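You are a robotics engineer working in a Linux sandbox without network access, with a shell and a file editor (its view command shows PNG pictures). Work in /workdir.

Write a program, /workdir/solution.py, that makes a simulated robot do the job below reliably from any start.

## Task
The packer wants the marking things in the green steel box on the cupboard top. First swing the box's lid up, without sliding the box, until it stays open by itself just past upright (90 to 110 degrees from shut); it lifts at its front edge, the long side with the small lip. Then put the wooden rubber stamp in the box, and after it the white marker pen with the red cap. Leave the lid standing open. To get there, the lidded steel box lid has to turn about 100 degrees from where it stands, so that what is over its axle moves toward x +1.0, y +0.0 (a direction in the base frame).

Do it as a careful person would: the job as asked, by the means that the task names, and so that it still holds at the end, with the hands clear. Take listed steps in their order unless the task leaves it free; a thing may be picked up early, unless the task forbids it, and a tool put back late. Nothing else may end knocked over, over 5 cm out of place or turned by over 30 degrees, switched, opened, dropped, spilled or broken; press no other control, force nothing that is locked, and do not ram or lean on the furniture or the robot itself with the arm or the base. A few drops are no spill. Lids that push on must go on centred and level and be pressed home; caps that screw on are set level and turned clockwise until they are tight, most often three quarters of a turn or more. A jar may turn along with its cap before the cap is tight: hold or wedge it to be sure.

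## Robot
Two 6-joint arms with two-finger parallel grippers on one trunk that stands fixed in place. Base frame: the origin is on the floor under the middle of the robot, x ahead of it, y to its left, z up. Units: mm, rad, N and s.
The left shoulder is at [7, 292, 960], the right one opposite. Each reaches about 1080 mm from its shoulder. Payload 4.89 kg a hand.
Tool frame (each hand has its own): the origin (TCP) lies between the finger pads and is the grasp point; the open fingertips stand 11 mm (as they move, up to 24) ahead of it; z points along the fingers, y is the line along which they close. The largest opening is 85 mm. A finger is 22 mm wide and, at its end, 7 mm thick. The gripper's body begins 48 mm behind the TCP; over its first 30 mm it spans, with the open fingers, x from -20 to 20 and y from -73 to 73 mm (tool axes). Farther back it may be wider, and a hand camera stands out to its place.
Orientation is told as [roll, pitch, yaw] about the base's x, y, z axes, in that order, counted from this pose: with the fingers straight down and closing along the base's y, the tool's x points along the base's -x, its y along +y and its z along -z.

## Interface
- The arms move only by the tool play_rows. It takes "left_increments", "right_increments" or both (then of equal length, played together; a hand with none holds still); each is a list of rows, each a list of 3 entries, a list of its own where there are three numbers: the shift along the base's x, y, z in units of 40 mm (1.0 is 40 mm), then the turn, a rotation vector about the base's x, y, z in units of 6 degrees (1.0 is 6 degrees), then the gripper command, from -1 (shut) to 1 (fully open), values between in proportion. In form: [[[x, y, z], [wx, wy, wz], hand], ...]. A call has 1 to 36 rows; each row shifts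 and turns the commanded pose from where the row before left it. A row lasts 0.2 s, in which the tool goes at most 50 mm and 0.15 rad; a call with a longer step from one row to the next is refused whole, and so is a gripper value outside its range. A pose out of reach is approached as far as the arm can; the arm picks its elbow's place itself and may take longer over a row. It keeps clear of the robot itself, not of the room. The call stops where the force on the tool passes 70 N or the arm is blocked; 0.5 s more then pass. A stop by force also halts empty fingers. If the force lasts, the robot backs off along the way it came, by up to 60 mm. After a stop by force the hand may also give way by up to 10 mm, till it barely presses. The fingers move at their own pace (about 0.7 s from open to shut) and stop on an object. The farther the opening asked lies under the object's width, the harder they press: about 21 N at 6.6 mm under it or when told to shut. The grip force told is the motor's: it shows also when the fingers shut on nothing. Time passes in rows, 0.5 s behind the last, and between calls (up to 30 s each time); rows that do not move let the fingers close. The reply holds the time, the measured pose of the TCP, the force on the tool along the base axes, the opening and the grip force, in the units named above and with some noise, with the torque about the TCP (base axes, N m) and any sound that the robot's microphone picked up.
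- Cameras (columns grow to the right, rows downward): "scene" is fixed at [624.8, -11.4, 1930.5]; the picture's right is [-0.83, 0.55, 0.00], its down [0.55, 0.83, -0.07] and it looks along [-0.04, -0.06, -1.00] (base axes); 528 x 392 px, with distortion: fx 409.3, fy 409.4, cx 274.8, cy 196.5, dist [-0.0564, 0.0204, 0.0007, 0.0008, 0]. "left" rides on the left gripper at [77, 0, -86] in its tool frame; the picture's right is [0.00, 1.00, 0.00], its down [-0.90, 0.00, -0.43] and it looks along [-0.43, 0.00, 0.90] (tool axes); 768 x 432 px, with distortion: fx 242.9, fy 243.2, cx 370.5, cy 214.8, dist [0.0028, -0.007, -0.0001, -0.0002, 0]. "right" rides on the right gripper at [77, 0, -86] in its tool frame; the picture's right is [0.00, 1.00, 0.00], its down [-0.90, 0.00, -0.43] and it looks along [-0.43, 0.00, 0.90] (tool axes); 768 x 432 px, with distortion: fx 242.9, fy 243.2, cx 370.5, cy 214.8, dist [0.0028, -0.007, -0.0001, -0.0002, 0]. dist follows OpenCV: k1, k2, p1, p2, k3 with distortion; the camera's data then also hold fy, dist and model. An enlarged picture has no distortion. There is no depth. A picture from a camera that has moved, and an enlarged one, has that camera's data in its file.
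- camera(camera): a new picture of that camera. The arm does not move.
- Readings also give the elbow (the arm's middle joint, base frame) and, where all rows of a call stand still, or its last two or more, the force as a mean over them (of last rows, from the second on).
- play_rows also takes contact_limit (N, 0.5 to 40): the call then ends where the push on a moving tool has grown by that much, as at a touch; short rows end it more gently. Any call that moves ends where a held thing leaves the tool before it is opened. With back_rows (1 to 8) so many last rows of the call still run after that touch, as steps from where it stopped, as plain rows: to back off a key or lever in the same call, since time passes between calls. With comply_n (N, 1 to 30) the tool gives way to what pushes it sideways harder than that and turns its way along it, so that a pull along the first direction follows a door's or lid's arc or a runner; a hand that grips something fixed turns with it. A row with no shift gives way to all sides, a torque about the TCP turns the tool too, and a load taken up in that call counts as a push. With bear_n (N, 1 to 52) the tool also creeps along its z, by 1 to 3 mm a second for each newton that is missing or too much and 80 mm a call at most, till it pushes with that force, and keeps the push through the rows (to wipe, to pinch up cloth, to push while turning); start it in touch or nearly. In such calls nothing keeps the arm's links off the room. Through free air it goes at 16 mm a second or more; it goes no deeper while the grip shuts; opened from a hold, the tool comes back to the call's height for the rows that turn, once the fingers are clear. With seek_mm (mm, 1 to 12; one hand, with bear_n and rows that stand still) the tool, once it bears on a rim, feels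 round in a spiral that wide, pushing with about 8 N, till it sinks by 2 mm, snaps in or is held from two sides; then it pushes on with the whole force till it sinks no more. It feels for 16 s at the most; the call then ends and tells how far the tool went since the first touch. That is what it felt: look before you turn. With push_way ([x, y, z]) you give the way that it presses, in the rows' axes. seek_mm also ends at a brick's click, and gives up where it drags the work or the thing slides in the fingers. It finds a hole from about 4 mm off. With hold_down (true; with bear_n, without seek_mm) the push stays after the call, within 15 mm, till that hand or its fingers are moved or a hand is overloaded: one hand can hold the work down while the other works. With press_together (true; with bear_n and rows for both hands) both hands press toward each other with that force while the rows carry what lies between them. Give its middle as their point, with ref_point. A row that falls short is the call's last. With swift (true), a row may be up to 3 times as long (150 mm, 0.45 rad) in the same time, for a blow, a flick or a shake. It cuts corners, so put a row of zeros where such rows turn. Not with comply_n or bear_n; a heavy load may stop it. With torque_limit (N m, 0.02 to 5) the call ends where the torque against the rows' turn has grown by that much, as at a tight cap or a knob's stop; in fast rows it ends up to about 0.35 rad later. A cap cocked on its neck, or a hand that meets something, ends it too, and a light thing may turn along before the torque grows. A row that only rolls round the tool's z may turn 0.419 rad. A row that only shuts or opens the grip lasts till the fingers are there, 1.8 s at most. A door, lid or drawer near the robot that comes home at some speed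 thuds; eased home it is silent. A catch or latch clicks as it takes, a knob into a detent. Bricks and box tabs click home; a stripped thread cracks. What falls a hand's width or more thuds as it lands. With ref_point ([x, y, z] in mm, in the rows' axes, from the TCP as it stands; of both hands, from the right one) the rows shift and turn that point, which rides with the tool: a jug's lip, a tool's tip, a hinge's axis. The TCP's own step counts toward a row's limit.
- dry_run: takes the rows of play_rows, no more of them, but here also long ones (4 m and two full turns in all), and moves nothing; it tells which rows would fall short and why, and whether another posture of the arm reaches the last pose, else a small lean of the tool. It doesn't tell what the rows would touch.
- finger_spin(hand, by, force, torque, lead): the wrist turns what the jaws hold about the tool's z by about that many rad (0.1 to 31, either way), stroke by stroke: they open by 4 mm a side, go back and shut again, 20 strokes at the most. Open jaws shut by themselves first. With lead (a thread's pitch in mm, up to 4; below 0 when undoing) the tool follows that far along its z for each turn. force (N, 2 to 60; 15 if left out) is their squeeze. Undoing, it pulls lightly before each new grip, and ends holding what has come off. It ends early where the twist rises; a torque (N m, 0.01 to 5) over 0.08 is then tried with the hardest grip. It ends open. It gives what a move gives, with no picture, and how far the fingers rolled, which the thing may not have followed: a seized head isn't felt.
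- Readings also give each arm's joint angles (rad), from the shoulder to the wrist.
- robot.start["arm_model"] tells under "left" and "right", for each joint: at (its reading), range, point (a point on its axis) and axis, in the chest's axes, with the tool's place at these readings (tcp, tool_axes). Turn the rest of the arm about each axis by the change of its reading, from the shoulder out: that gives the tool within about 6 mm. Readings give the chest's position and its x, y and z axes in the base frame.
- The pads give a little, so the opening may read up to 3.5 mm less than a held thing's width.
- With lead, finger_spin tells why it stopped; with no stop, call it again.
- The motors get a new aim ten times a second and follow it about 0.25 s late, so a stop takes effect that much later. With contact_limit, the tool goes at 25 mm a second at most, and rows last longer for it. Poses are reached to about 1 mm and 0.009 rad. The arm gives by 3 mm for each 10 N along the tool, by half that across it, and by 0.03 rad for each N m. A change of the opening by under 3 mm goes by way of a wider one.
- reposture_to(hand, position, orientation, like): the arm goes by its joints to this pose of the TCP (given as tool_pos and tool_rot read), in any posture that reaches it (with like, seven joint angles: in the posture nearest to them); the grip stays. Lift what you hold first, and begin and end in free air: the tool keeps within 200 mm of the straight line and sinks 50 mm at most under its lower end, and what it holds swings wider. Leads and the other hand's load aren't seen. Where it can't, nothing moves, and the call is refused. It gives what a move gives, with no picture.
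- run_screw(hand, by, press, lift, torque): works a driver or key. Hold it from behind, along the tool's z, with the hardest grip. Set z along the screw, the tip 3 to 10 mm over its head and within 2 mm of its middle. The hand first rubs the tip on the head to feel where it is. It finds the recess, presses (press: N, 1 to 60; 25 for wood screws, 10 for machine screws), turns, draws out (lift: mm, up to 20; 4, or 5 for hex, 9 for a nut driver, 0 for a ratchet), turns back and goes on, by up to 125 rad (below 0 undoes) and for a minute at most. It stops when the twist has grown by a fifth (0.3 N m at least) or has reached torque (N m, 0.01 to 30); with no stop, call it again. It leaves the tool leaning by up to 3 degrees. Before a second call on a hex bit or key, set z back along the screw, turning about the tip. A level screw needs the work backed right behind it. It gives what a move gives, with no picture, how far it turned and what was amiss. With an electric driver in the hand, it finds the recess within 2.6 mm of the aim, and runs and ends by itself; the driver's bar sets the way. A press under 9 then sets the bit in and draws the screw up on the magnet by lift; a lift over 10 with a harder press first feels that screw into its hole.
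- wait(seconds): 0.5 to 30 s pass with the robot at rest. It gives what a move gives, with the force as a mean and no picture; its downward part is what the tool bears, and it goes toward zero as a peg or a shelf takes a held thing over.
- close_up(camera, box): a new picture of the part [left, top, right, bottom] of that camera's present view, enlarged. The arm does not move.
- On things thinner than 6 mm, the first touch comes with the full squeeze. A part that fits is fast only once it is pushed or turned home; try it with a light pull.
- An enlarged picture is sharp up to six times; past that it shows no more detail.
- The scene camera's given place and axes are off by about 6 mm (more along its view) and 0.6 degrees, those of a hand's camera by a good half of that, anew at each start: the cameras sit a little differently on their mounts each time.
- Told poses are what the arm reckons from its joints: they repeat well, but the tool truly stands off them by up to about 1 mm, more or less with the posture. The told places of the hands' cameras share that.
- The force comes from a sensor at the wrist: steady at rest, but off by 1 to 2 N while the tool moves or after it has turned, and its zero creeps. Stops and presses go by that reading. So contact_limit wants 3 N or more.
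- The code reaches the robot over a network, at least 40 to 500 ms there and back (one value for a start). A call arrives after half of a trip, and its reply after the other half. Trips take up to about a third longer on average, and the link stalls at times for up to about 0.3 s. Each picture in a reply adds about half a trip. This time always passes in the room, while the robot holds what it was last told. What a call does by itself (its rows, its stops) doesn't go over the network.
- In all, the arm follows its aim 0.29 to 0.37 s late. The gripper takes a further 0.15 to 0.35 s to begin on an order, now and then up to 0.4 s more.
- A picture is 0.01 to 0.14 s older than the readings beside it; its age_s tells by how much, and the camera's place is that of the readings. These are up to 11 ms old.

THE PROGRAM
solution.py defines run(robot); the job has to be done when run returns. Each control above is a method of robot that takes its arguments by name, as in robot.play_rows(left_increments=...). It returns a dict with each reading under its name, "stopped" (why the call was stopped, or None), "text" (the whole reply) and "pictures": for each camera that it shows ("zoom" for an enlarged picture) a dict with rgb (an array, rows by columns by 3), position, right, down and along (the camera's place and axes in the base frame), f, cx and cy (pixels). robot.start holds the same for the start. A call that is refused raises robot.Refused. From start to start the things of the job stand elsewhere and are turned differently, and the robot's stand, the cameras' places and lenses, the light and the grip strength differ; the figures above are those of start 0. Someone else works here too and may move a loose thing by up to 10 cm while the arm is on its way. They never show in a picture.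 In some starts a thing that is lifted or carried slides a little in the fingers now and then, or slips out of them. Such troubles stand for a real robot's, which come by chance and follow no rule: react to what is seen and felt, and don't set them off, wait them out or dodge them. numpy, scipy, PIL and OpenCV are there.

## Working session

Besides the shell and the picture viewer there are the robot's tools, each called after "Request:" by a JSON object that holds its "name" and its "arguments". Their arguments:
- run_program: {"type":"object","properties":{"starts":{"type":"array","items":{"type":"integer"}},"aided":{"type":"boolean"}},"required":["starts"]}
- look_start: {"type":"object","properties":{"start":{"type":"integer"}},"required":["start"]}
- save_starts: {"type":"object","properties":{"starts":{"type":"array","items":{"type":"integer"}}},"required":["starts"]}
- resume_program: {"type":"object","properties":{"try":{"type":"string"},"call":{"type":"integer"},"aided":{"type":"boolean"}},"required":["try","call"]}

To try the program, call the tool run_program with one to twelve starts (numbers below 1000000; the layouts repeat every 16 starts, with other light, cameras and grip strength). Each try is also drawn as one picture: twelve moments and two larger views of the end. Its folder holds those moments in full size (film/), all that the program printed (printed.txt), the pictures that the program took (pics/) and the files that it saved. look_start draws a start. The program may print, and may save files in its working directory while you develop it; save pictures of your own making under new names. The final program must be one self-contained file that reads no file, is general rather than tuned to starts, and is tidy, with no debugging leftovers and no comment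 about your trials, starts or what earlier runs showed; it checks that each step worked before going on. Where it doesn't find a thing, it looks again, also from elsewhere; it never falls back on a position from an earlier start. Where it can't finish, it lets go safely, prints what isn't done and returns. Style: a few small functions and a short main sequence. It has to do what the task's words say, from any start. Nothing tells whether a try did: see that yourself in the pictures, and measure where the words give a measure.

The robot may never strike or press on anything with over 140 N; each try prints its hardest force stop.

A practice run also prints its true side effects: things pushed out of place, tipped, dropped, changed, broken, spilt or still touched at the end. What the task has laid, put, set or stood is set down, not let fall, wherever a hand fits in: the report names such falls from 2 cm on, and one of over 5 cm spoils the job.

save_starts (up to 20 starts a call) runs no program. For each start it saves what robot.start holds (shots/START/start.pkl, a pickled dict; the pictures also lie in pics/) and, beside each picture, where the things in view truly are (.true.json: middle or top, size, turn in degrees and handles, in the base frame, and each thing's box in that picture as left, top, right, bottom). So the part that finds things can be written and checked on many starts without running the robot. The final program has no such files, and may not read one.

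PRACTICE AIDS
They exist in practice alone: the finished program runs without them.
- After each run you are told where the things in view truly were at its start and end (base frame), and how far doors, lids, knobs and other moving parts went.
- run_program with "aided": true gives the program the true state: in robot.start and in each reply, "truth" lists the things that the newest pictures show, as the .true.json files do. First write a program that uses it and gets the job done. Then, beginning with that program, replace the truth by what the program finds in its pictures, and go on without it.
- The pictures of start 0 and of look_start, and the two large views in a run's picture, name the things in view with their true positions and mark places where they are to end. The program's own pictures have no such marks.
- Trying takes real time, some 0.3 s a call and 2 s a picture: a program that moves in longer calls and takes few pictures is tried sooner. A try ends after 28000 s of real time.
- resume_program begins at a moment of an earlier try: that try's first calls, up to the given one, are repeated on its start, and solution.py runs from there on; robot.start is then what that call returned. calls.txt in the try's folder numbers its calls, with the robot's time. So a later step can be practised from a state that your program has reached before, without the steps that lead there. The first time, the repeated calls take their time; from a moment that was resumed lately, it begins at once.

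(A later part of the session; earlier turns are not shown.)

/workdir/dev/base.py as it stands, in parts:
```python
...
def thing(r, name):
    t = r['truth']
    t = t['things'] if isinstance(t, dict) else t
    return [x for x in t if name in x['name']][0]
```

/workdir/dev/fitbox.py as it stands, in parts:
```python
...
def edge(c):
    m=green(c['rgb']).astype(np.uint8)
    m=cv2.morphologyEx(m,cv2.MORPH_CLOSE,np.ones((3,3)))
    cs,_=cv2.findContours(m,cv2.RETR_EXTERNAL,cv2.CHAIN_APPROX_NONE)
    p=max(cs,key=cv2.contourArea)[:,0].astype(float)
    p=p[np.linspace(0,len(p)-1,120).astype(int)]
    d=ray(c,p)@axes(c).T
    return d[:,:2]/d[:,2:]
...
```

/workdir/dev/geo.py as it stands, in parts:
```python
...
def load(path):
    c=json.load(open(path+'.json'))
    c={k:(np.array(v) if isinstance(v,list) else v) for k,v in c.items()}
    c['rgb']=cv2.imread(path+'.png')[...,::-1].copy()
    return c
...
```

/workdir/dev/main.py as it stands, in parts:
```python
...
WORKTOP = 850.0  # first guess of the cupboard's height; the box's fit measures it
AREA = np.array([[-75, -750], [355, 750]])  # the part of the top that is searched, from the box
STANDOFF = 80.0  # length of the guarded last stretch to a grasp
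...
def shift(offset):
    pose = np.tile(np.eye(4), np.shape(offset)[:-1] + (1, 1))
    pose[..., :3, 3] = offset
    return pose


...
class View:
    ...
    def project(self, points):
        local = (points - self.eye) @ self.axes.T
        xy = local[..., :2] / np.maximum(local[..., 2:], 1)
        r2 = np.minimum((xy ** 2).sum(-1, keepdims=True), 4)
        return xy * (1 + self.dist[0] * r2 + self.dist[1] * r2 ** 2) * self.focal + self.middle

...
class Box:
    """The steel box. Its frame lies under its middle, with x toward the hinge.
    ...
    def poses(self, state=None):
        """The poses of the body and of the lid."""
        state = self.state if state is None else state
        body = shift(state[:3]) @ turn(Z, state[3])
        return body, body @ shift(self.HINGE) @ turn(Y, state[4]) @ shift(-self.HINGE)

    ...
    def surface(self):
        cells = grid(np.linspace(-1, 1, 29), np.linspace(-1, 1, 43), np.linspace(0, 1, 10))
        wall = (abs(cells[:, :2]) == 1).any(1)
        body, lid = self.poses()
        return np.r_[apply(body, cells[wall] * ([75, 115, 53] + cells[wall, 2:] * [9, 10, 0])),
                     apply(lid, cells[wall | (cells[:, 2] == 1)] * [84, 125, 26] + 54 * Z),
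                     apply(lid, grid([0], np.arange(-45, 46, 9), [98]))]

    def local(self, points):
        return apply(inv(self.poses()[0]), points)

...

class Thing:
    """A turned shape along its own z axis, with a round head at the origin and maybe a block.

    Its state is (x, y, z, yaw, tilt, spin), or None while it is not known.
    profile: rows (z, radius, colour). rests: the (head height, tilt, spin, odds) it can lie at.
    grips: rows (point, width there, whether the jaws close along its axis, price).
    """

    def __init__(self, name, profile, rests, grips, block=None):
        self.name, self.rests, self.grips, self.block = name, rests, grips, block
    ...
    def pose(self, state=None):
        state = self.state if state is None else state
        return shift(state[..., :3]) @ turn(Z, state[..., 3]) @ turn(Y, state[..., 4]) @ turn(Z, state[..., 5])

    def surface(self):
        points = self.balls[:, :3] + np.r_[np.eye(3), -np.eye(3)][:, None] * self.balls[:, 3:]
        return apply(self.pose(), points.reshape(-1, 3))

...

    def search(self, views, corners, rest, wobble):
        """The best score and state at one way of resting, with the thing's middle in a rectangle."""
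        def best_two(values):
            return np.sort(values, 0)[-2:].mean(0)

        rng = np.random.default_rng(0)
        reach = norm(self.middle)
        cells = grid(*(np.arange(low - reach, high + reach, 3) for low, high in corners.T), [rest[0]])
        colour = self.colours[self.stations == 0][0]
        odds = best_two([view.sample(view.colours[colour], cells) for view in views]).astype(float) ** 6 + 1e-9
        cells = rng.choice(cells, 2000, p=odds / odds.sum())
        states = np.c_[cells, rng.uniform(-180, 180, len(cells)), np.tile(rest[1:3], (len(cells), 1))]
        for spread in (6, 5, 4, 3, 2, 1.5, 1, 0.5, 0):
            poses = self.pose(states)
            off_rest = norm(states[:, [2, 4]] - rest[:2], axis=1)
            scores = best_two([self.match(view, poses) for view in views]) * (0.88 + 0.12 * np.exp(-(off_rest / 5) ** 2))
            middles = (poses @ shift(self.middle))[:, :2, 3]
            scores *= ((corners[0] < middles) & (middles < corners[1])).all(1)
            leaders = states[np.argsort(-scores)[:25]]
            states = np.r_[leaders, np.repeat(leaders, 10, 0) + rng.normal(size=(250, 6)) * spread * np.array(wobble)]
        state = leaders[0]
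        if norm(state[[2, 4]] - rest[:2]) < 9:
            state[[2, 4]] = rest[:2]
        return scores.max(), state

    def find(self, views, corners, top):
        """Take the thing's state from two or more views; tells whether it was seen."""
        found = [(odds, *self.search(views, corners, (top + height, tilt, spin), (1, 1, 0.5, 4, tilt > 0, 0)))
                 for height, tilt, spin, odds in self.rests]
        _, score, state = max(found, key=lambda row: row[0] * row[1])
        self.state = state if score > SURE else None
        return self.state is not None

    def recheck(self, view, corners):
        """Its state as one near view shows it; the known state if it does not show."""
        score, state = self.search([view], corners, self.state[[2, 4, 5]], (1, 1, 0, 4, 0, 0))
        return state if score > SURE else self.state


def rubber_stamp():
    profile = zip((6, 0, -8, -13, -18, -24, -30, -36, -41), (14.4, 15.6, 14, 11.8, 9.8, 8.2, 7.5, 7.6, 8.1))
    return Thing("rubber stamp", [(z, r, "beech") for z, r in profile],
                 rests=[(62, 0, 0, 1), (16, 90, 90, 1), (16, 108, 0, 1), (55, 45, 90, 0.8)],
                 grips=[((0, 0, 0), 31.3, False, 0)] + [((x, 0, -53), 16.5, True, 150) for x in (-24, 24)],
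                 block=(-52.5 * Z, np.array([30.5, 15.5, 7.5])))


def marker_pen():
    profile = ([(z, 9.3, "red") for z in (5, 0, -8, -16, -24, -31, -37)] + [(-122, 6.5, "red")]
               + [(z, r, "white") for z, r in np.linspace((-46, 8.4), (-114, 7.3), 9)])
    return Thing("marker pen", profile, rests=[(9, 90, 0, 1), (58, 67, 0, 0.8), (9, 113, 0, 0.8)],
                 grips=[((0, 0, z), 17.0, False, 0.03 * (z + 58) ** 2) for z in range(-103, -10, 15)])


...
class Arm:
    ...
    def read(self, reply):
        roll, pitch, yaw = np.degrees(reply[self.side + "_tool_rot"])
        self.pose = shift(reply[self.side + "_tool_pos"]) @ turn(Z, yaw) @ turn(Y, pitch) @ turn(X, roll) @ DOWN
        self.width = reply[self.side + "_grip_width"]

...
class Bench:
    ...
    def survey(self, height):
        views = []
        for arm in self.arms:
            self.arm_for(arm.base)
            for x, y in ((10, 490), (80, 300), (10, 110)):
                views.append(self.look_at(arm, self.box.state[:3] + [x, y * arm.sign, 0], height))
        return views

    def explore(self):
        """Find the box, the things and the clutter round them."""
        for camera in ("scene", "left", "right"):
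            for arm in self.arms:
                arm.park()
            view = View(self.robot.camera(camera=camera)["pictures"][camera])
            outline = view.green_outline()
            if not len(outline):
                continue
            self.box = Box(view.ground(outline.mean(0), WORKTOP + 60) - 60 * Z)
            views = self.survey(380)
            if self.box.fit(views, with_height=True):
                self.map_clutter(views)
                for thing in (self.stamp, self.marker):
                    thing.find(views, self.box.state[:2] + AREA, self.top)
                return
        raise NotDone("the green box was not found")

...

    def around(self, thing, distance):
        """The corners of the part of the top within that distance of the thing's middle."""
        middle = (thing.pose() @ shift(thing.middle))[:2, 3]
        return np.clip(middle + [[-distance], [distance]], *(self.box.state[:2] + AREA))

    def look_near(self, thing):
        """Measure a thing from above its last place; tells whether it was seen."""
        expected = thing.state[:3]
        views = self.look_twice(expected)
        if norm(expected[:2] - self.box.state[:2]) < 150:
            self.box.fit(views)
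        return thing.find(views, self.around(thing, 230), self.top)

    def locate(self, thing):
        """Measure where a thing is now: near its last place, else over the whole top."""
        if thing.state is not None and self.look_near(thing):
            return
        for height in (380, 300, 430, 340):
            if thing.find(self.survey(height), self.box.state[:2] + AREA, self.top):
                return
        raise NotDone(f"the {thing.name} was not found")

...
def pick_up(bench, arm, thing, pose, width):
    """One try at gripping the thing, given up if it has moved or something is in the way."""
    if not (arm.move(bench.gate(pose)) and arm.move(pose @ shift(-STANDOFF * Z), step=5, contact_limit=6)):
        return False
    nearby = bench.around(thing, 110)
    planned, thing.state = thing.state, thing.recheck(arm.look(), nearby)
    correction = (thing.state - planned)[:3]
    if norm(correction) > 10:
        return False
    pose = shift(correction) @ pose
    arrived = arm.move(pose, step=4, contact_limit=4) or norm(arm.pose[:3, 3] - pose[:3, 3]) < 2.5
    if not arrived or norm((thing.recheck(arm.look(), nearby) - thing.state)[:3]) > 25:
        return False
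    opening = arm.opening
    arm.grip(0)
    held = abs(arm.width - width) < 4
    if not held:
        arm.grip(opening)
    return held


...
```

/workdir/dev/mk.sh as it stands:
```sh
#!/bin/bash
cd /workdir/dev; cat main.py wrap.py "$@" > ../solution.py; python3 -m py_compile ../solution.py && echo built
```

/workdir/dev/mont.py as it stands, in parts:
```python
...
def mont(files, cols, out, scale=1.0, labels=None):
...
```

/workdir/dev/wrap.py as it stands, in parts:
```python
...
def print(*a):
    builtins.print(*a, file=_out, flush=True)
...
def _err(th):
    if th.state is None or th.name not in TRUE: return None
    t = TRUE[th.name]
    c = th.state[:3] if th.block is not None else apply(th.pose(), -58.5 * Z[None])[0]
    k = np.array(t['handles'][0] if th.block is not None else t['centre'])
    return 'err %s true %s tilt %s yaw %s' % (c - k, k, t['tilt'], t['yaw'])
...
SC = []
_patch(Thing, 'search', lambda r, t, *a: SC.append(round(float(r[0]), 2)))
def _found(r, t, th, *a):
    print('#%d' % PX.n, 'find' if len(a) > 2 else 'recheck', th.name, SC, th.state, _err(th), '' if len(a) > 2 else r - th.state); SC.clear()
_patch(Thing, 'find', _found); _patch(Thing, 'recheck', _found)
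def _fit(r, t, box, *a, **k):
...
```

```bash
cd /workdir/dev; export OMP_NUM_THREADS=1 OPENBLAS_NUM_THREADS=1; python3 ds.py
cat > tf2.py <<'EOF'
"""Best false score along the front edge. usage: tf2.py module tag name"""
import sys, pickle, importlib, numpy as np
from multiprocessing import Pool
M=importlib.import_module(sys.argv[1]); sys.modules['main']=M
import pics
NAME=sys.argv[3]
D=[e for e in pickle.load(open('ds.pkl','rb')) if e['name']==NAME and e['true'] is not None and len(e['pics']) in (2,6) and e['run']>='019']
def job(run):
    V=pics.views(run); out=[]; seen=set()
    for e in D:
        if e['run']!=run: continue
        key=(tuple(e['true'][0]),len(e['pics']))
        if key in seen or len(seen)>3: continue
        seen.add(key)
        views=[V[p] for p in e['pics']]; box=M.Box(np.zeros(3)); box.state=e['box']; k=e['true'][0]
        th=M.rubber_stamp() if NAME=='stamp' else M.marker_pen()
        match=th.match
        def m(view,poses):
            c=poses[:,:3,3]-(0 if NAME=='stamp' else 58.5)*poses[:,:3,2]
            return match(view,poses)*(np.linalg.norm(c[:,:2]-k[:2],axis=1)>85)
        th.match=m
        corners=(box.state[:2]+M.AREA if len(views)==6 else k[:2]+[[-230],[230]])
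        corners[:,0]=box.state[0]+np.array([-105,-70])
        f=[(o,*th.search(views,corners,(box.state[2]+h,t,s),(1,1,.5,4,t>0,0))) for h,t,s,o in th.rests]
        out.append(dict(e,f=max(f,key=lambda r:r[0]*r[1])[1:]))
    return out
if __name__=='__main__':
    with Pool(2) as p: R=sum(p.map(job,sorted({e['run'] for e in D}),1),[])
    pickle.dump(R,open('tf2_%s.pkl'%sys.argv[2],'wb'))
    np.set_printoptions(precision=0,suppress=True)
    th=M.rubber_stamp() if NAME=='stamp' else M.marker_pen()
    for e in sorted(R,key=lambda e:-e['f'][0])[:25]:
        s=e['f'][1]; mid=(th.pose(s)@M.shift(th.middle))[:3,3]-e['box'][:3]
        print(e['run'],e['pics'],'%.2f'%e['f'][0],mid,s[3:])
    print(len(R))
EOF
time timeout 560 python3 tf2.py main s stamp
```

```text
mismatch 023_start62 23 38
Counter({('stamp', 2, 'upright'): 220, ('marker', 2, 'upright'): 125, ('stamp', 6, 'upright'): 84, ('marker', 6, 'upright'): 78, ('marker', 2, 'other'): 62, ('stamp', 2, 'other'): 62, ('stamp', 6, 'other'): 25, ('stamp', 7, 'upright'): 1, ('marker', 7, 'upright'): 1})
2 1 219 [0.17, 0.2, 0.2, 0.21, 0.23, 0.26, 0.26, 0.26, 0.27, 0.28, 0.31, 0.31, 0.31, 0.32] 0.44
2 0 57 [0.16, 0.17, 0.17, 0.18, 0.18, 0.18, 0.21, 0.23, 0.23, 0.26, 0.26, 0.27, 0.32, 0.32] 0.4
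6 1 82 [0.25, 0.27, 0.3, 0.3, 0.31, 0.32, 0.32, 0.32, 0.33, 0.33, 0.34, 0.34, 0.34, 0.34] 0.41
6 0 6 [0.24, 0.24, 0.24, 0.24, 0.24, 0.25] 0.24
022_start56 [5, 7, 10, 14, 16, 18] 0.29 [-98.  83.  22.] [-88. 108.   0.]
019_start48 [5, 8, 10, 14, 17, 19] 0.29 [-96.  87.  22.] [-90. 108.   0.]
032_start85 [5, 8, 10, 14, 16, 18] 0.29 [-95.  86.  22.] [-91. 108.   0.]
035_start97 [5, 8, 10, 14, 17, 19] 0.28 [-97.  83.  22.] [-90. 108.   0.]
022_start60 [5, 8, 10, 14, 17, 19] 0.27 [-95.  93.  22.] [-91. 108.   0.]
032_start89 [5, 8, 10, 14, 17, 19] 0.27 [-94.  73.  22.] [-93. 108.   0.]
035_start102 [5, 8, 10, 14, 17, 19] 0.26 [-96.  88.  22.] [-89. 108.   0.]
035_start97 [73, 75] 0.26 [-95.  78.  16.] [-88.  90.  90.]
025_start78 [5, 8, 10, 14, 17, 19] 0.25 [-93.  84.  16.] [-88.  90.  90.]
032_start81 [5, 8, 10, 14, 16, 18] 0.25 [-96.  76.  22.] [-92. 108.   0.]
025_start73 [5, 7, 10, 14, 16, 18] 0.25 [-97.  85.  22.] [-90. 108.   0.]
035_start100 [5, 7, 10, 14, 16, 18] 0.25 [-97.  74.  22.] [-92. 108.   0.]
025_start68 [69, 71] 0.25 [-93.  76.  22.] [-98. 108.   0.]
032_start91 [5, 8, 10, 14, 16, 19] 0.24 [-97.  90.  22.] [-89. 108.   0.]
035_start105 [5, 8, 10, 14, 17, 19] 0.24 [-95.  82.  22.] [-82. 108.   0.]
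022_start58 [5, 8, 10, 14, 17, 19] 0.24 [-95.  83.  16.] [-84.  90.  90.]
022_start59 [5, 8, 10, 14, 17, 19] 0.24 [-91.  85.  16.] [-93.  90.  90.]
019_start46 [5, 8, 10, 14, 17, 19] 0.24 [-96.  82.  22.] [-80. 108.   0.]
032_start82 [5, 8, 10, 14, 17, 19] 0.23 [-94.  81.  12.] [-93. 109.   0.]
035_start96 [5, 7, 10, 14, 16, 19] 0.23 [-95.  83.  22.] [-86. 108.   0.]
019_start49 [66, 68] 0.23 [-95.  78.  16.] [-90.  90.  90.]
020_start53 [5, 7, 10, 13, 16, 18] 0.23 [-93.  83.  22.] [-96. 108.   0.]
025_start77 [5, 7, 10, 13, 16, 18] 0.23 [-93.  83.  16.] [-91.  90.  90.]
019_start50 [5, 8, 10, 14, 17, 19] 0.23 [-93.  88.  22.] [-93. 108.   0.]
019_start47 [5, 8, 10, 14, 17, 19] 0.23 [-94.  81.  22.] [-96. 108.   0.]
206
real	5m35.708s
user	10m53.998s
sys	0m6.351s
```

```bash
cd /workdir/dev; export OMP_NUM_THREADS=1 OPENBLAS_NUM_THREADS=1
cat > t4.py <<'EOF'
import pickle, numpy as np, main as M, pics, cv2, mont
np.set_printoptions(precision=0,suppress=True)
R=pickle.load(open('tf2_s.pkl','rb')); th=M.rubber_stamp()
k=0
for e in sorted(R,key=lambda e:-e['f'][0]):
    s=e['f'][1]; mid=(th.pose(s)@M.shift(th.middle))[:3,3]-e['box'][:3]
    if abs(mid[1]-83)>25 and k<15: k+=1; print(e['run'],e['pics'],'%.2f'%e['f'][0],mid,s[3:])
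ims=[]
for e in sorted(R,key=lambda e:-e['f'][0])[:3]:
    V=pics.views(e['run'],e['pics']); th.state=e['f'][1]
    for p in (e['pics'][2],e['pics'][5]):
        v=V[p]; im=cv2.resize(v.bgr,None,fx=4,fy=4,interpolation=cv2.INTER_CUBIC)
        P=v.project(th.surface())*4+1.5
        for q in P: cv2.circle(im,tuple(q.astype(int)),1,(255,0,255),-1)
        c=P.mean(0).astype(int); c=np.clip(c,200,[3072-200,1728-200]); ims.append(im[c[1]-200:c[1]+200,c[0]-200:c[0]+200])
mont.mont(ims,3,'m0.png')
EOF
python3 t4.py
```

```text
035_start97 [53, 55] 0.17 [-97.  -4.  22.] [ 83. 108.   0.]
022_start67 [90, 92] 0.17 [-98.  54.  22.] [ 78. 108.   0.]
022_start58 [69, 72] 0.15 [-93.  40.  25.] [ 83. 122.   0.]
022_start67 [51, 53] 0.15 [-102.    8.   22.] [-99. 108.   0.]
025_start74 [47, 49] 0.15 [-92.   8.  13.] [ 85. 116.   0.]
022_start56 [68, 70] 0.15 [-91.   4.  22.] [ 79. 108.   0.]
022_start67 [71, 74] 0.15 [-98.   5.  22.] [ 79. 108.   0.]
025_start76 [88, 90] 0.14 [-89.  53.  16.] [84. 90. 90.]
025_start76 [69, 71] 0.14 [-89.  50.  22.] [ 81. 108.   0.]
035_start105 [52, 54] 0.14 [-90.  53.  17.] [81. 93.  0.]
019_start51 [53, 55] 0.14 [-91.   9.   9.] [ 92. 103.   0.]
022_start58 [49, 51] 0.14 [-91.   2.  14.] [90. 96.  0.]
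022_start65 [53, 55] 0.14 [-97.  40.  27.] [ 79. 120.   0.]
019_start49 [48, 50] 0.14 [-93.  42.  21.] [ 78. 119.   0.]
020_start54 [111, 114] 0.14 [-86.  47.  23.] [90. 93.  0.]
```

View /workdir/dev/m0.png

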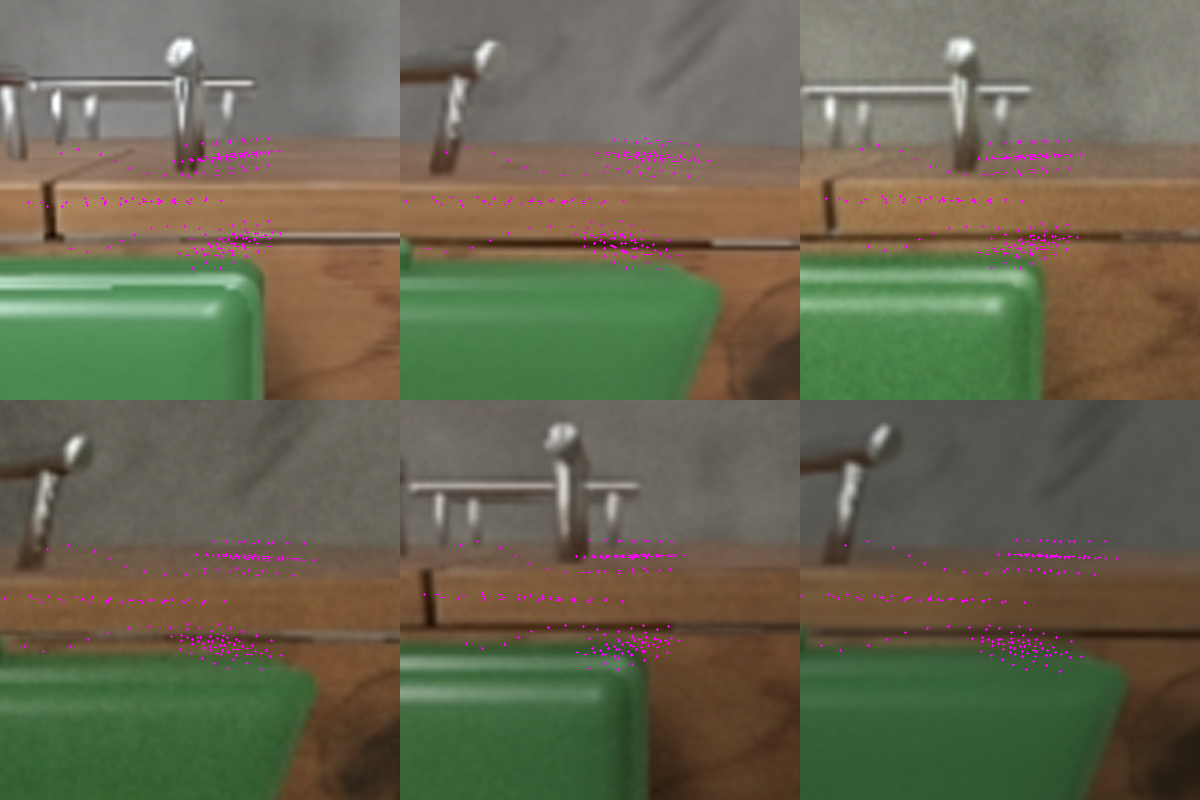

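```bash
cd /workdir/dev; cp main.py main_v3.py; grep -n "^AREA" main_v*.py mainA.py; python3 - <<'EOF'
s=open('main.py').read()
def rep(a,b,n=1):
    global s
    assert s.count(a)==n,(a,s.count(a))
    s=s.replace(a,b)
rep("AREA = np.array([[-75, -750], [355, 750]])","AREA = np.array([[-115, -750], [355, 750]])")
rep('''class Thing:
    """A turned shape''','''class Patch:
    """The part of the top that is searched: all of it, or that within some distance of a thing."""

    def __init__(self, box, thing=None, distance=0):
        self.box, self.corners = box, box.state[:2] + AREA
        if thing is not None:
            middle = (thing.pose() @ shift(thing.middle))[:2, 3]
            self.corners = np.clip(middle + [[-distance], [distance]], *self.corners)

    def contains(self, points):
        x, y, _ = self.box.local(points).T
        ledge = (x < -75) & (abs(y) < 125)  # in front of the box, too narrow for a thing to lie on
        return ((self.corners[0] < points[:, :2]) & (points[:, :2] < self.corners[1])).all(1) & ~ledge


class Thing:
    """A turned shape''')
rep('''    def search(self, views, corners, rest, wobble):
        """The best score and state at one way of resting, with the thing's middle in a rectangle."""''','''    def search(self, views, patch, rest, wobble):
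        """The best score and state at one way of resting, with the thing's middle on the patch."""''')
rep("for low, high in corners.T), [rest[0]])","for low, high in patch.corners.T), [rest[0]])")
rep('''            middles = (poses @ shift(self.middle))[:, :2, 3]
            scores *= ((corners[0] < middles) & (middles < corners[1])).all(1)
''','''            scores *= patch.contains((poses @ shift(self.middle))[:, :3, 3])
''')
rep('''    def find(self, views, corners, top):
        """Take the thing's state from two or more views; tells whether it was seen."""
        found = [(odds, *self.search(views, corners, (top + height''','''    def find(self, views, patch):
        """Take the thing's state from two or more views; tells whether it was seen."""
        top = patch.box.state[2]
        found = [(odds, *self.search(views, patch, (top + height''')
rep("def recheck(self, view, corners):","def recheck(self, view, patch):")
rep("self.search([view], corners,","self.search([view], patch,")
rep("thing.find(views, self.box.state[:2] + AREA, self.top)","thing.find(views, Patch(self.box))")
rep('''    def around(self, thing, distance):
        """The corners of the part of the top within that distance of the thing's middle."""
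        middle = (thing.pose() @ shift(thing.middle))[:2, 3]
        return np.clip(middle + [[-distance], [distance]], *(self.box.state[:2] + AREA))

''','')
rep("thing.find(views, self.around(thing, 230), self.top)","thing.find(views, Patch(self.box, thing, 230))")
rep("thing.find(self.survey(height), self.box.state[:2] + AREA, self.top)","thing.find(self.survey(height), Patch(self.box))")
rep("nearby = bench.around(thing, 110)","nearby = Patch(bench.box, thing, 110)")
open('main.py','w').write(s)
w=open('wrap.py').read()
w=w.replace("""def _found(r, t, th, *a):
    print('#%d' % PX.n, 'find' if len(a) > 2 else 'recheck', th.name, SC, th.state, _err(th), '' if len(a) > 2 else r - th.state); SC.clear()""","""def _found(r, t, th, *a):
    F = isinstance(a[0], list)
    print('#%d' % PX.n, 'find' if F else 'recheck', th.name, SC, th.state, _err(th), '' if F else r - th.state); SC.clear()""")
open('wrap.py','w').write(w)
EOF
cat > tf3.py <<'EOF'
"""Best false score along the front edge. usage: tf3.py name"""
import sys, pickle, numpy as np
from multiprocessing import Pool
import main as M, pics
NAME=sys.argv[1]
D=[e for e in pickle.load(open('ds.pkl','rb')) if e['name']==NAME and e['true'] is not None and len(e['pics']) in (2,6) and e['run']>=sys.argv[2]]
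def job(run):
    V=pics.views(run); out=[]; seen=set()
    for e in D:
        if e['run']!=run: continue
        key=(tuple(e['true'][0]),len(e['pics']))
        if key in seen or len(seen)>1: continue
        seen.add(key)
        views=[V[p] for p in e['pics']]; box=M.Box(np.zeros(3)); box.state=e['box']; k=e['true'][0]
        th=M.rubber_stamp() if NAME=='stamp' else M.marker_pen()
        match=th.match
        def m(view,poses):
            c=poses[:,:3,3]-(0 if NAME=='stamp' else 58.5)*poses[:,:3,2]
            return match(view,poses)*(np.linalg.norm(c[:,:2]-k[:2],axis=1)>85)
        th.match=m
        P=M.Patch(box)
        if len(views)==2: P.corners=k[:2]+[[-230],[230]]
        P.corners[:,0]=box.state[0]+np.array([-115,-70])
        f=[(o,*th.search(views,P,(box.state[2]+h,t,s),(1,1,.5,4,t>0,0))) for h,t,s,o in th.rests]
        out.append(dict(e,f=max(f,key=lambda r:r[0]*r[1])[1:]))
    return out
if __name__=='__main__':
    with Pool(2) as p: R=sum(p.map(job,sorted({e['run'] for e in D}),1),[])
    pickle.dump(R,open('tf3_%s.pkl'%NAME,'wb'))
    np.set_printoptions(precision=0,suppress=True)
    th=M.rubber_stamp() if NAME=='stamp' else M.marker_pen()
    for e in sorted(R,key=lambda e:-e['f'][0])[:14]:
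        s=e['f'][1]; mid=(th.pose(s)@M.shift(th.middle))[:3,3]-e['box'][:3]
        print(e['run'],e['pics'],'%.2f'%e['f'][0],mid,s[3:])
    print(len(R))
EOF
export OMP_NUM_THREADS=1 OPENBLAS_NUM_THREADS=1; time timeout 570 python3 tf3.py stamp 019
```

```text
main_v0.py:18:AREA = np.array([[-110, -750], [400, 750]])  # the part of the top that is searched, from the box
main_v1.py:20:AREA = np.array([[-110, -750], [400, 750]])  # the part of the top that is searched, from the box
main_v2.py:20:AREA = np.array([[-110, -750], [400, 750]])  # the part of the top that is searched, from the box
main_v3.py:21:AREA = np.array([[-75, -750], [355, 750]])  # the part of the top that is searched, from the box
mainA.py:20:AREA = np.array([[-110, -750], [400, 750]])  # the part of the top that is searched, from the box
022_start56 [5, 7, 10, 14, 16, 18] 0.23 [-99. 147.  22.] [-91. 108.   0.]
019_start48 [5, 8, 10, 14, 17, 19] 0.22 [-96. 138.  22.] [-91. 108.   0.]
022_start60 [5, 8, 10, 14, 17, 19] 0.21 [-95. 126.  22.] [-91. 108.   0.]
035_start97 [5, 8, 10, 14, 17, 19] 0.21 [-98. 125.  22.] [-91. 108.   0.]
022_start58 [5, 8, 10, 14, 17, 19] 0.19 [-91. 128.  22.] [-92. 108.   0.]
032_start91 [5, 8, 10, 14, 16, 19] 0.19 [-98. 125.  22.] [-90. 108.   0.]
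025_start78 [5, 8, 10, 14, 17, 19] 0.19 [-90. 128.  11.] [-91. 104.   0.]
019_start40 [5, 8, 10, 14, 17, 19] 0.19 [-91. 128.  22.] [-90. 108.   0.]
035_start102 [5, 8, 10, 14, 17, 19] 0.18 [-97. 133.  22.] [-90. 108.   0.]
032_start89 [5, 8, 10, 14, 17, 19] 0.18 [-91. 126.  22.] [-92. 108.   0.]
025_start73 [5, 7, 10, 14, 16, 18] 0.18 [-97. 131.  22.] [-90. 108.   0.]
019_start47 [5, 8, 10, 14, 17, 19] 0.18 [-94. 126.  22.] [-93. 108.   0.]
032_start81 [5, 8, 10, 14, 16, 18] 0.18 [-95. 125.  22.] [-95. 108.   0.]
019_start42 [5, 8, 10, 14, 17, 19] 0.17 [-91. 126.   7.] [-91.  96.   0.]
124
real	5m28.253s
user	10m30.229s
sys	0m12.553s
```

```bash
cd /workdir/dev; export OMP_NUM_THREADS=1 OPENBLAS_NUM_THREADS=1
sed -i 's/ledge = (x < -75) \& (abs(y) < 125)/ledge = (x < -75) \& (abs(y) < 150)/' main.py; grep -n ledge main.py
cat > t5.py <<'EOF'
import pickle, numpy as np, main as M, pics, cv2, mont
np.set_printoptions(precision=1,suppress=True)
R=pickle.load(open('tf3_stamp.pkl','rb')); th=M.rubber_stamp()
for e in sorted(R,key=lambda e:-e['f'][0])[:6]:
    V=pics.views(e['run'],e['pics']); box=M.Box(np.zeros(3)); box.state=e['box']; P=M.Patch(box); P.corners[:,0]=box.state[0]+np.array([-115,-70]); P.corners[0,1]=box.state[1]
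    f=[(o,*th.search([V[p] for p in e['pics']],P,(box.state[2]+h,t,s),(1,1,.5,4,t>0,0))) for h,t,s,o in th.rests]
    f=max(f,key=lambda r:r[0]*r[1]); print(e['run'],'%.2f'%f[1],f[2]-np.r_[box.state[:3],0,0,0])
D=[e for e in pickle.load(open('ds.pkl','rb')) if e['run']=='035_start100' and e['name']=='stamp']
V=pics.views('035_start100')
for e in D[2:10]:
    box=M.Box(np.zeros(3)); box.state=e['box']; th.state=np.r_[800,-240,865,0,0,0]
    P=M.Patch(box,th,230) if len(e['pics'])==2 else M.Patch(box)
    f=[(o,*th.search([V[p] for p in e['pics']],P,(box.state[2]+h,t,s),(1,1,.5,4,t>0,0))) for h,t,s,o in th.rests]
    f=max(f,key=lambda r:r[0]*r[1]); print(e['pics'],'%.2f'%f[1],f[2],e['true'])
EOF
python3 t5.py
```

```text
254:        ledge = (x < -75) & (abs(y) < 150)  # in front of the box, too narrow for a thing to lie on
255:        return ((self.corners[0] < points[:, :2]) & (points[:, :2] < self.corners[1])).all(1) & ~ledge
022_start56 0.23 [-98.9 133.4  16.  -89.9 108.    0. ]
019_start48 0.19 [-97.2 168.2  16.   91.2 108.    0. ]
022_start60 0.18 [-95.5 134.3  16.  -92.1 108.    0. ]
035_start97 0.16 [-98.1 134.7  16.  -91.2 108.    0. ]
022_start58 0.14 [-90.5 147.2  16.  -90.1 108.    0. ]
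032_start91 0.16 [-97.6 134.9  16.  -90.1 108.    0. ]
[67, 69] 0.51 [ 750.7 -276.   865.4 -161.    90.    90. ] (array([ 751., -274.,  864.]), 92.0, -71.0)
[85, 87] 0.51 [ 746.8 -272.6  865.4 -165.6   90.    90. ] (array([ 747., -271.,  864.]), 92.0, -76.0)
[98, 100] 0.52 [ 746.2 -272.8  865.4 -168.   108.     0. ] (array([ 747., -271.,  864.]), 92.0, -76.0)
[114, 117] 0.52 [ 742.6 -266.4  865.4  180.3  108.     0. ] (array([ 742., -265.,  862.]), 93.0, -89.0)
[131, 133] 0.54 [ 746.2 -275.9  865.4  177.9  108.     0. ] (array([ 746., -274.,  864.]), 92.0, -93.0)
[137, 139, 141, 145, 147, 149] 0.48 [ 745.2 -275.8  865.4  179.3   90.    90. ] (array([ 746., -274.,  864.]), 92.0, -93.0)
[158, 160] 0.53 [ 746.3 -276.5  865.4  178.4  108.     0. ] (array([ 746., -274.,  864.]), 92.0, -93.0)
[164, 166, 168, 171, 174, 176] 0.50 [ 746.  -275.3  862.6 -182.    98.     0. ] (array([ 746., -274.,  864.]), 92.0, -93.0)
```

```bash
cd /workdir/dev; cat resume.py; sed -n 44,54p ../runs/035_start100/calls.txt; ./mk.sh resume.py
```

```text
# ---- resumed with the lid already open
def prelude(px):
    px.start = dict(px.start); px.start.setdefault('arm_model', {'left': {'point': [[60.0, 420.0, 0.0]]}, 'right': {'point': [[60.0, -420.0, 0.0]]}}); px.start.setdefault('chest position', [0, 0, 960])
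_binit = Box.__init__
def _bi(self, place):
    _binit(self, place - [50, 0, 0]); self.state[4] = 105
Box.__init__ = _bi
def open_lid(bench): pass
44 93.1 s play_rows
45 93.2 s camera
46 95.7 s play_rows
47 99.4 s play_rows
48 100.9 s play_rows
49 102.7 s play_rows
50 104.2 s play_rows
51 105.5 s play_rows
52 105.5 s camera
53 107.1 s play_rows
54 107.2 s camera
built
```

Request:
{"name": "resume_program", "arguments": {"try": "035_start100", "call": 50, "aided": true}}

```text
start 100: the program ran to its end; ended at 244 s after 67 calls; force stops 0; side effects: none; picture: runs/036_start100/film.png
truly, at the start (base frame, mm): lidded steel box lid middle [848.0, -50.0, 926.0], turned to -0.0 degrees (shut 0.0, open 105.0); rubber stamp middle [820.0, -281.0, 889.0], turned -64.0 degrees; marker pen middle [850.0, 190.0, 859.0], turned 180.0 degrees
truly, at the end (base frame, mm): lidded steel box lid middle [980.0, -50.0, 984.0], turned to 105.0 degrees (shut 0.0, open 105.0); rubber stamp middle [837.0, -91.0, 870.0], turned -70.0 degrees; cash box top [850.0, -50.0, 854.0], turned -90.0 degrees; marker pen middle [820.0, 1.0, 863.0], turned -121.0 degrees
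truly, parts that move: lidded steel box lid turns from 0 (shut) to 105 (open) degrees: -0 at the start, -0 to 105 on the way, 105 at the end; kitchen scale tare button slides from 0 (shut) to 2 (open) mm: -0 at the start, -0 to -0 on the way, -0 at the end; spray bottle trigger turns from 0 (shut) to 20 (open) degrees: -0 at the start, -0 to -0 on the way, -0 at the end; right packing cupboard door turns from 0 (shut) to 108 (open) degrees: 0 at the start, 0 to 0 on the way, 0 at the end; left packing cupboard door turns from 0 (shut) to 108 (open) degrees: 0 at the start, 0 to 0 on the way, 0 at the end
```

```bash
cd /workdir/dev; cut -c1-200 ../runs/036_start100/dev.txt; grep clutter ../runs/035_start100/dev.txt
```

```text
#16 box True [850.1 -51.6 849.1  -0.  105. ] ('err', array([ 0.1, -1.6, -0.9]), 'lid', 105.0)
clutter 76993 spots 40
#16 find rubber stamp [0.14, 0.51, 0.47, 0.16] [ 750.4 -274.6  865.1 -162.6   90.    90. ] err [-0.6 -0.6  1.1] true [ 751. -274.  864.] tilt 92 yaw -71.0 
#16 find marker pen [0.61, 0.3, 0.56] [790.8 188.3 858.1 175.1  90.    0. ] err [-0.9 -6.7 -0.9] true [850. 190. 859.] tilt 0 yaw 180.0 
Done: find the box
Done: open the lid
#20 find rubber stamp [0.09, 0.48, 0.39, 0.11] [ 751.1 -275.3  865.1 -161.4   90.    90. ] err [ 0.1 -1.3  1.1] true [ 751. -274.  864.] tilt 92 yaw -71.0 
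#20 GRASP right [ 751.1 -275.3  873.7] hd 19 lean 0 open [65.3 31.3] 0.2s
#24 recheck rubber stamp [0.55] [ 751.1 -275.3  865.1 -161.4   90.    90. ] err [ 0.1 -1.3  1.1] true [ 751. -274.  864.] tilt 92 yaw -71.0 [-0.7  1.1  0.   0.5  0.   0. ]
#26 recheck rubber stamp [0.29] [ 750.4 -274.2  865.1 -160.8   90.    90. ] err [-0.6 -0.2  1.1] true [ 751. -274.  864.] tilt 92 yaw -71.0 [ 1.3  0.6  0.  -0.2  0.   0. ]
#27 picked True width 31.2 [ 752.3 -273.8  874.5] hd 18 lean 0
#27 PLACE [818.3 -97.7 879. ] hd 18 lean 0 1.2s
#27 ROUTE 17 top z 99 0.1s
   #29 STOP right stopped in row 12 (right hand): the force on the tool changed by as much as [817.8 -97.1 880.5] F [-0.4, 0.4, 0.9] w 31.2
#30 set down [817.8 -97.2 880.5] hd 18 lean 0
#36 box True [850.8 -50.7 849.1   0.2 105. ] ('err', array([ 0.8, -0.7, -0.9]), 'lid', 105.0)
#36 find rubber stamp [0.15, 0.63, 0.48, 0.21] [ 818.9  -99.   865.1 -160.6   90.    90. ] err [ 2.9 -1.  -4.9] true [816. -98. 870.] tilt 89 yaw -70.0 
Done: put the stamp in the box
#41 find marker pen [0.59, 0.29, 0.49] [791.3 188.  858.1 179.   90.    0. ] err [-0.2 -3.  -0.9] true [850. 190. 859.] tilt 0 yaw 180.0 
#41 GRASP left [849.3 187.  874.6] hd -1 lean 0 open [51. 17.] 0.2s
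#45 recheck marker pen [0.57] [791.3 188.  858.1 179.   90.    0. ] err [-0.2 -3.  -0.9] true [850. 190. 859.] tilt 0 yaw 180.0 [ 0.2  3.3  0.  -1.9  0.   0. ]
#47 recheck marker pen [0.56] [791.5 191.3 858.1 177.1  90.    0. ] err [-0.  -1.6 -0.9] true [850. 190. 859.] tilt 0 yaw 180.0 [-0.4 -0.3  0.   0.9  0.   0. ]
#48 picked True width 16.8 [849.9 190.3 876. ] hd -1 lean 0
#48 PLACE [820.7   0.8 880.3] hd 59 lean 0 1.3s
#48 ROUTE 24 top z 101 0.1s
   #50 STOP left stopped in row 12 (left hand): the force on the tool changed by as much as  [820.1   0.4 880.3] F [-0.3, 0.6, -0.4] w 16.8
#51 set down [820.1   0.4 880.3] hd 59 lean 0
#58 box True [851.5 -51.  849.1   0.1 105. ] ('err', array([ 1.5, -1. , -0.9]), 'lid', 105.0)
#58 find marker pen [0.58, 0.36, 0.55] [ 792.8  -51.6  858.1 -119.7   90.     0. ] err [ 1.8 -1.8 -4.9] true [820.   1. 863.] tilt 0 yaw -121.0 
Done: put the marker in the box
#62 box True [850.4 -50.9 849.1   0.1 105. ] ('err', array([ 0.4, -0.9, -0.9]), 'lid', 105.0)
#62 find rubber stamp [0.15, 0.63, 0.49, 0.18] [ 817.8  -99.5  865.1 -160.1   90.    90. ] err [ 1.8 -1.5 -4.9] true [816. -98. 870.] tilt 89 yaw -70.0 
#66 box True [851.2 -51.  849.1  -0.2 105.4] ('err', array([ 1.2, -1. , -0.9]), 'lid', 105.0)
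Done: check the result
END {'rubber stamp': ([837.0, -91.0, 870.0], 89), 'marker pen': ([820.0, 1.0, 863.0], 0)}
calls 67 clock 243.5
clutter 82606 spots 42
```

```bash
cd /workdir/dev; cat slip.py; ./mk.sh slip.py
```

```text
# ---- stress test: lets the held thing go at a random point of the carry
_left = {}
_rng = []
def prelude(px):
    _rng.append(np.random.default_rng(int(px.start['pictures']['scene']['rgb'].sum())))
    _left.update({'rubber stamp': 2, 'marker pen': 2})
_route = plan_route
_armed = []
def plan_route(bench, arm, thing, *a):
    r = _route(bench, arm, thing, *a)
    if _left[thing.name] > 0:
        _left[thing.name] -= 1; _armed.append((thing, arm.width))
    return r
_get = Proxy.__getattr__
def _slipping(s, name):
    f = _get(s, name)
    if name != 'play_rows' or not _armed: return f
    def g(**k):
        th, width = _armed.pop(); (key, rows), = k.items()
        w = np.cumsum([np.linalg.norm(r[0]) + 0.1 for r in rows]); n = int(np.searchsorted(w, _rng[0].uniform(0.1, 0.75) * w[-1]))
        n = min(n, 30); g_open = (width + 16) / 42.5 - 1
        rr = rows[:n] + [[r[0], r[1], g_open] for r in rows[n:n + 2]] + [[[0, 0, 0], [0, 0, 0], g_open]] * 3
        f(**{key: rr}); r = f(**{key: [[[0, 0, 0], [0, 0, 0], -1]]})
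        print('#%d INJECT' % s.n, th.name, np.array(r[key.split('_')[0] + '_tool_pos']))
        r['stopped'] = 'injected'; return r
    return g
Proxy.__getattr__ = _slipping
built
```

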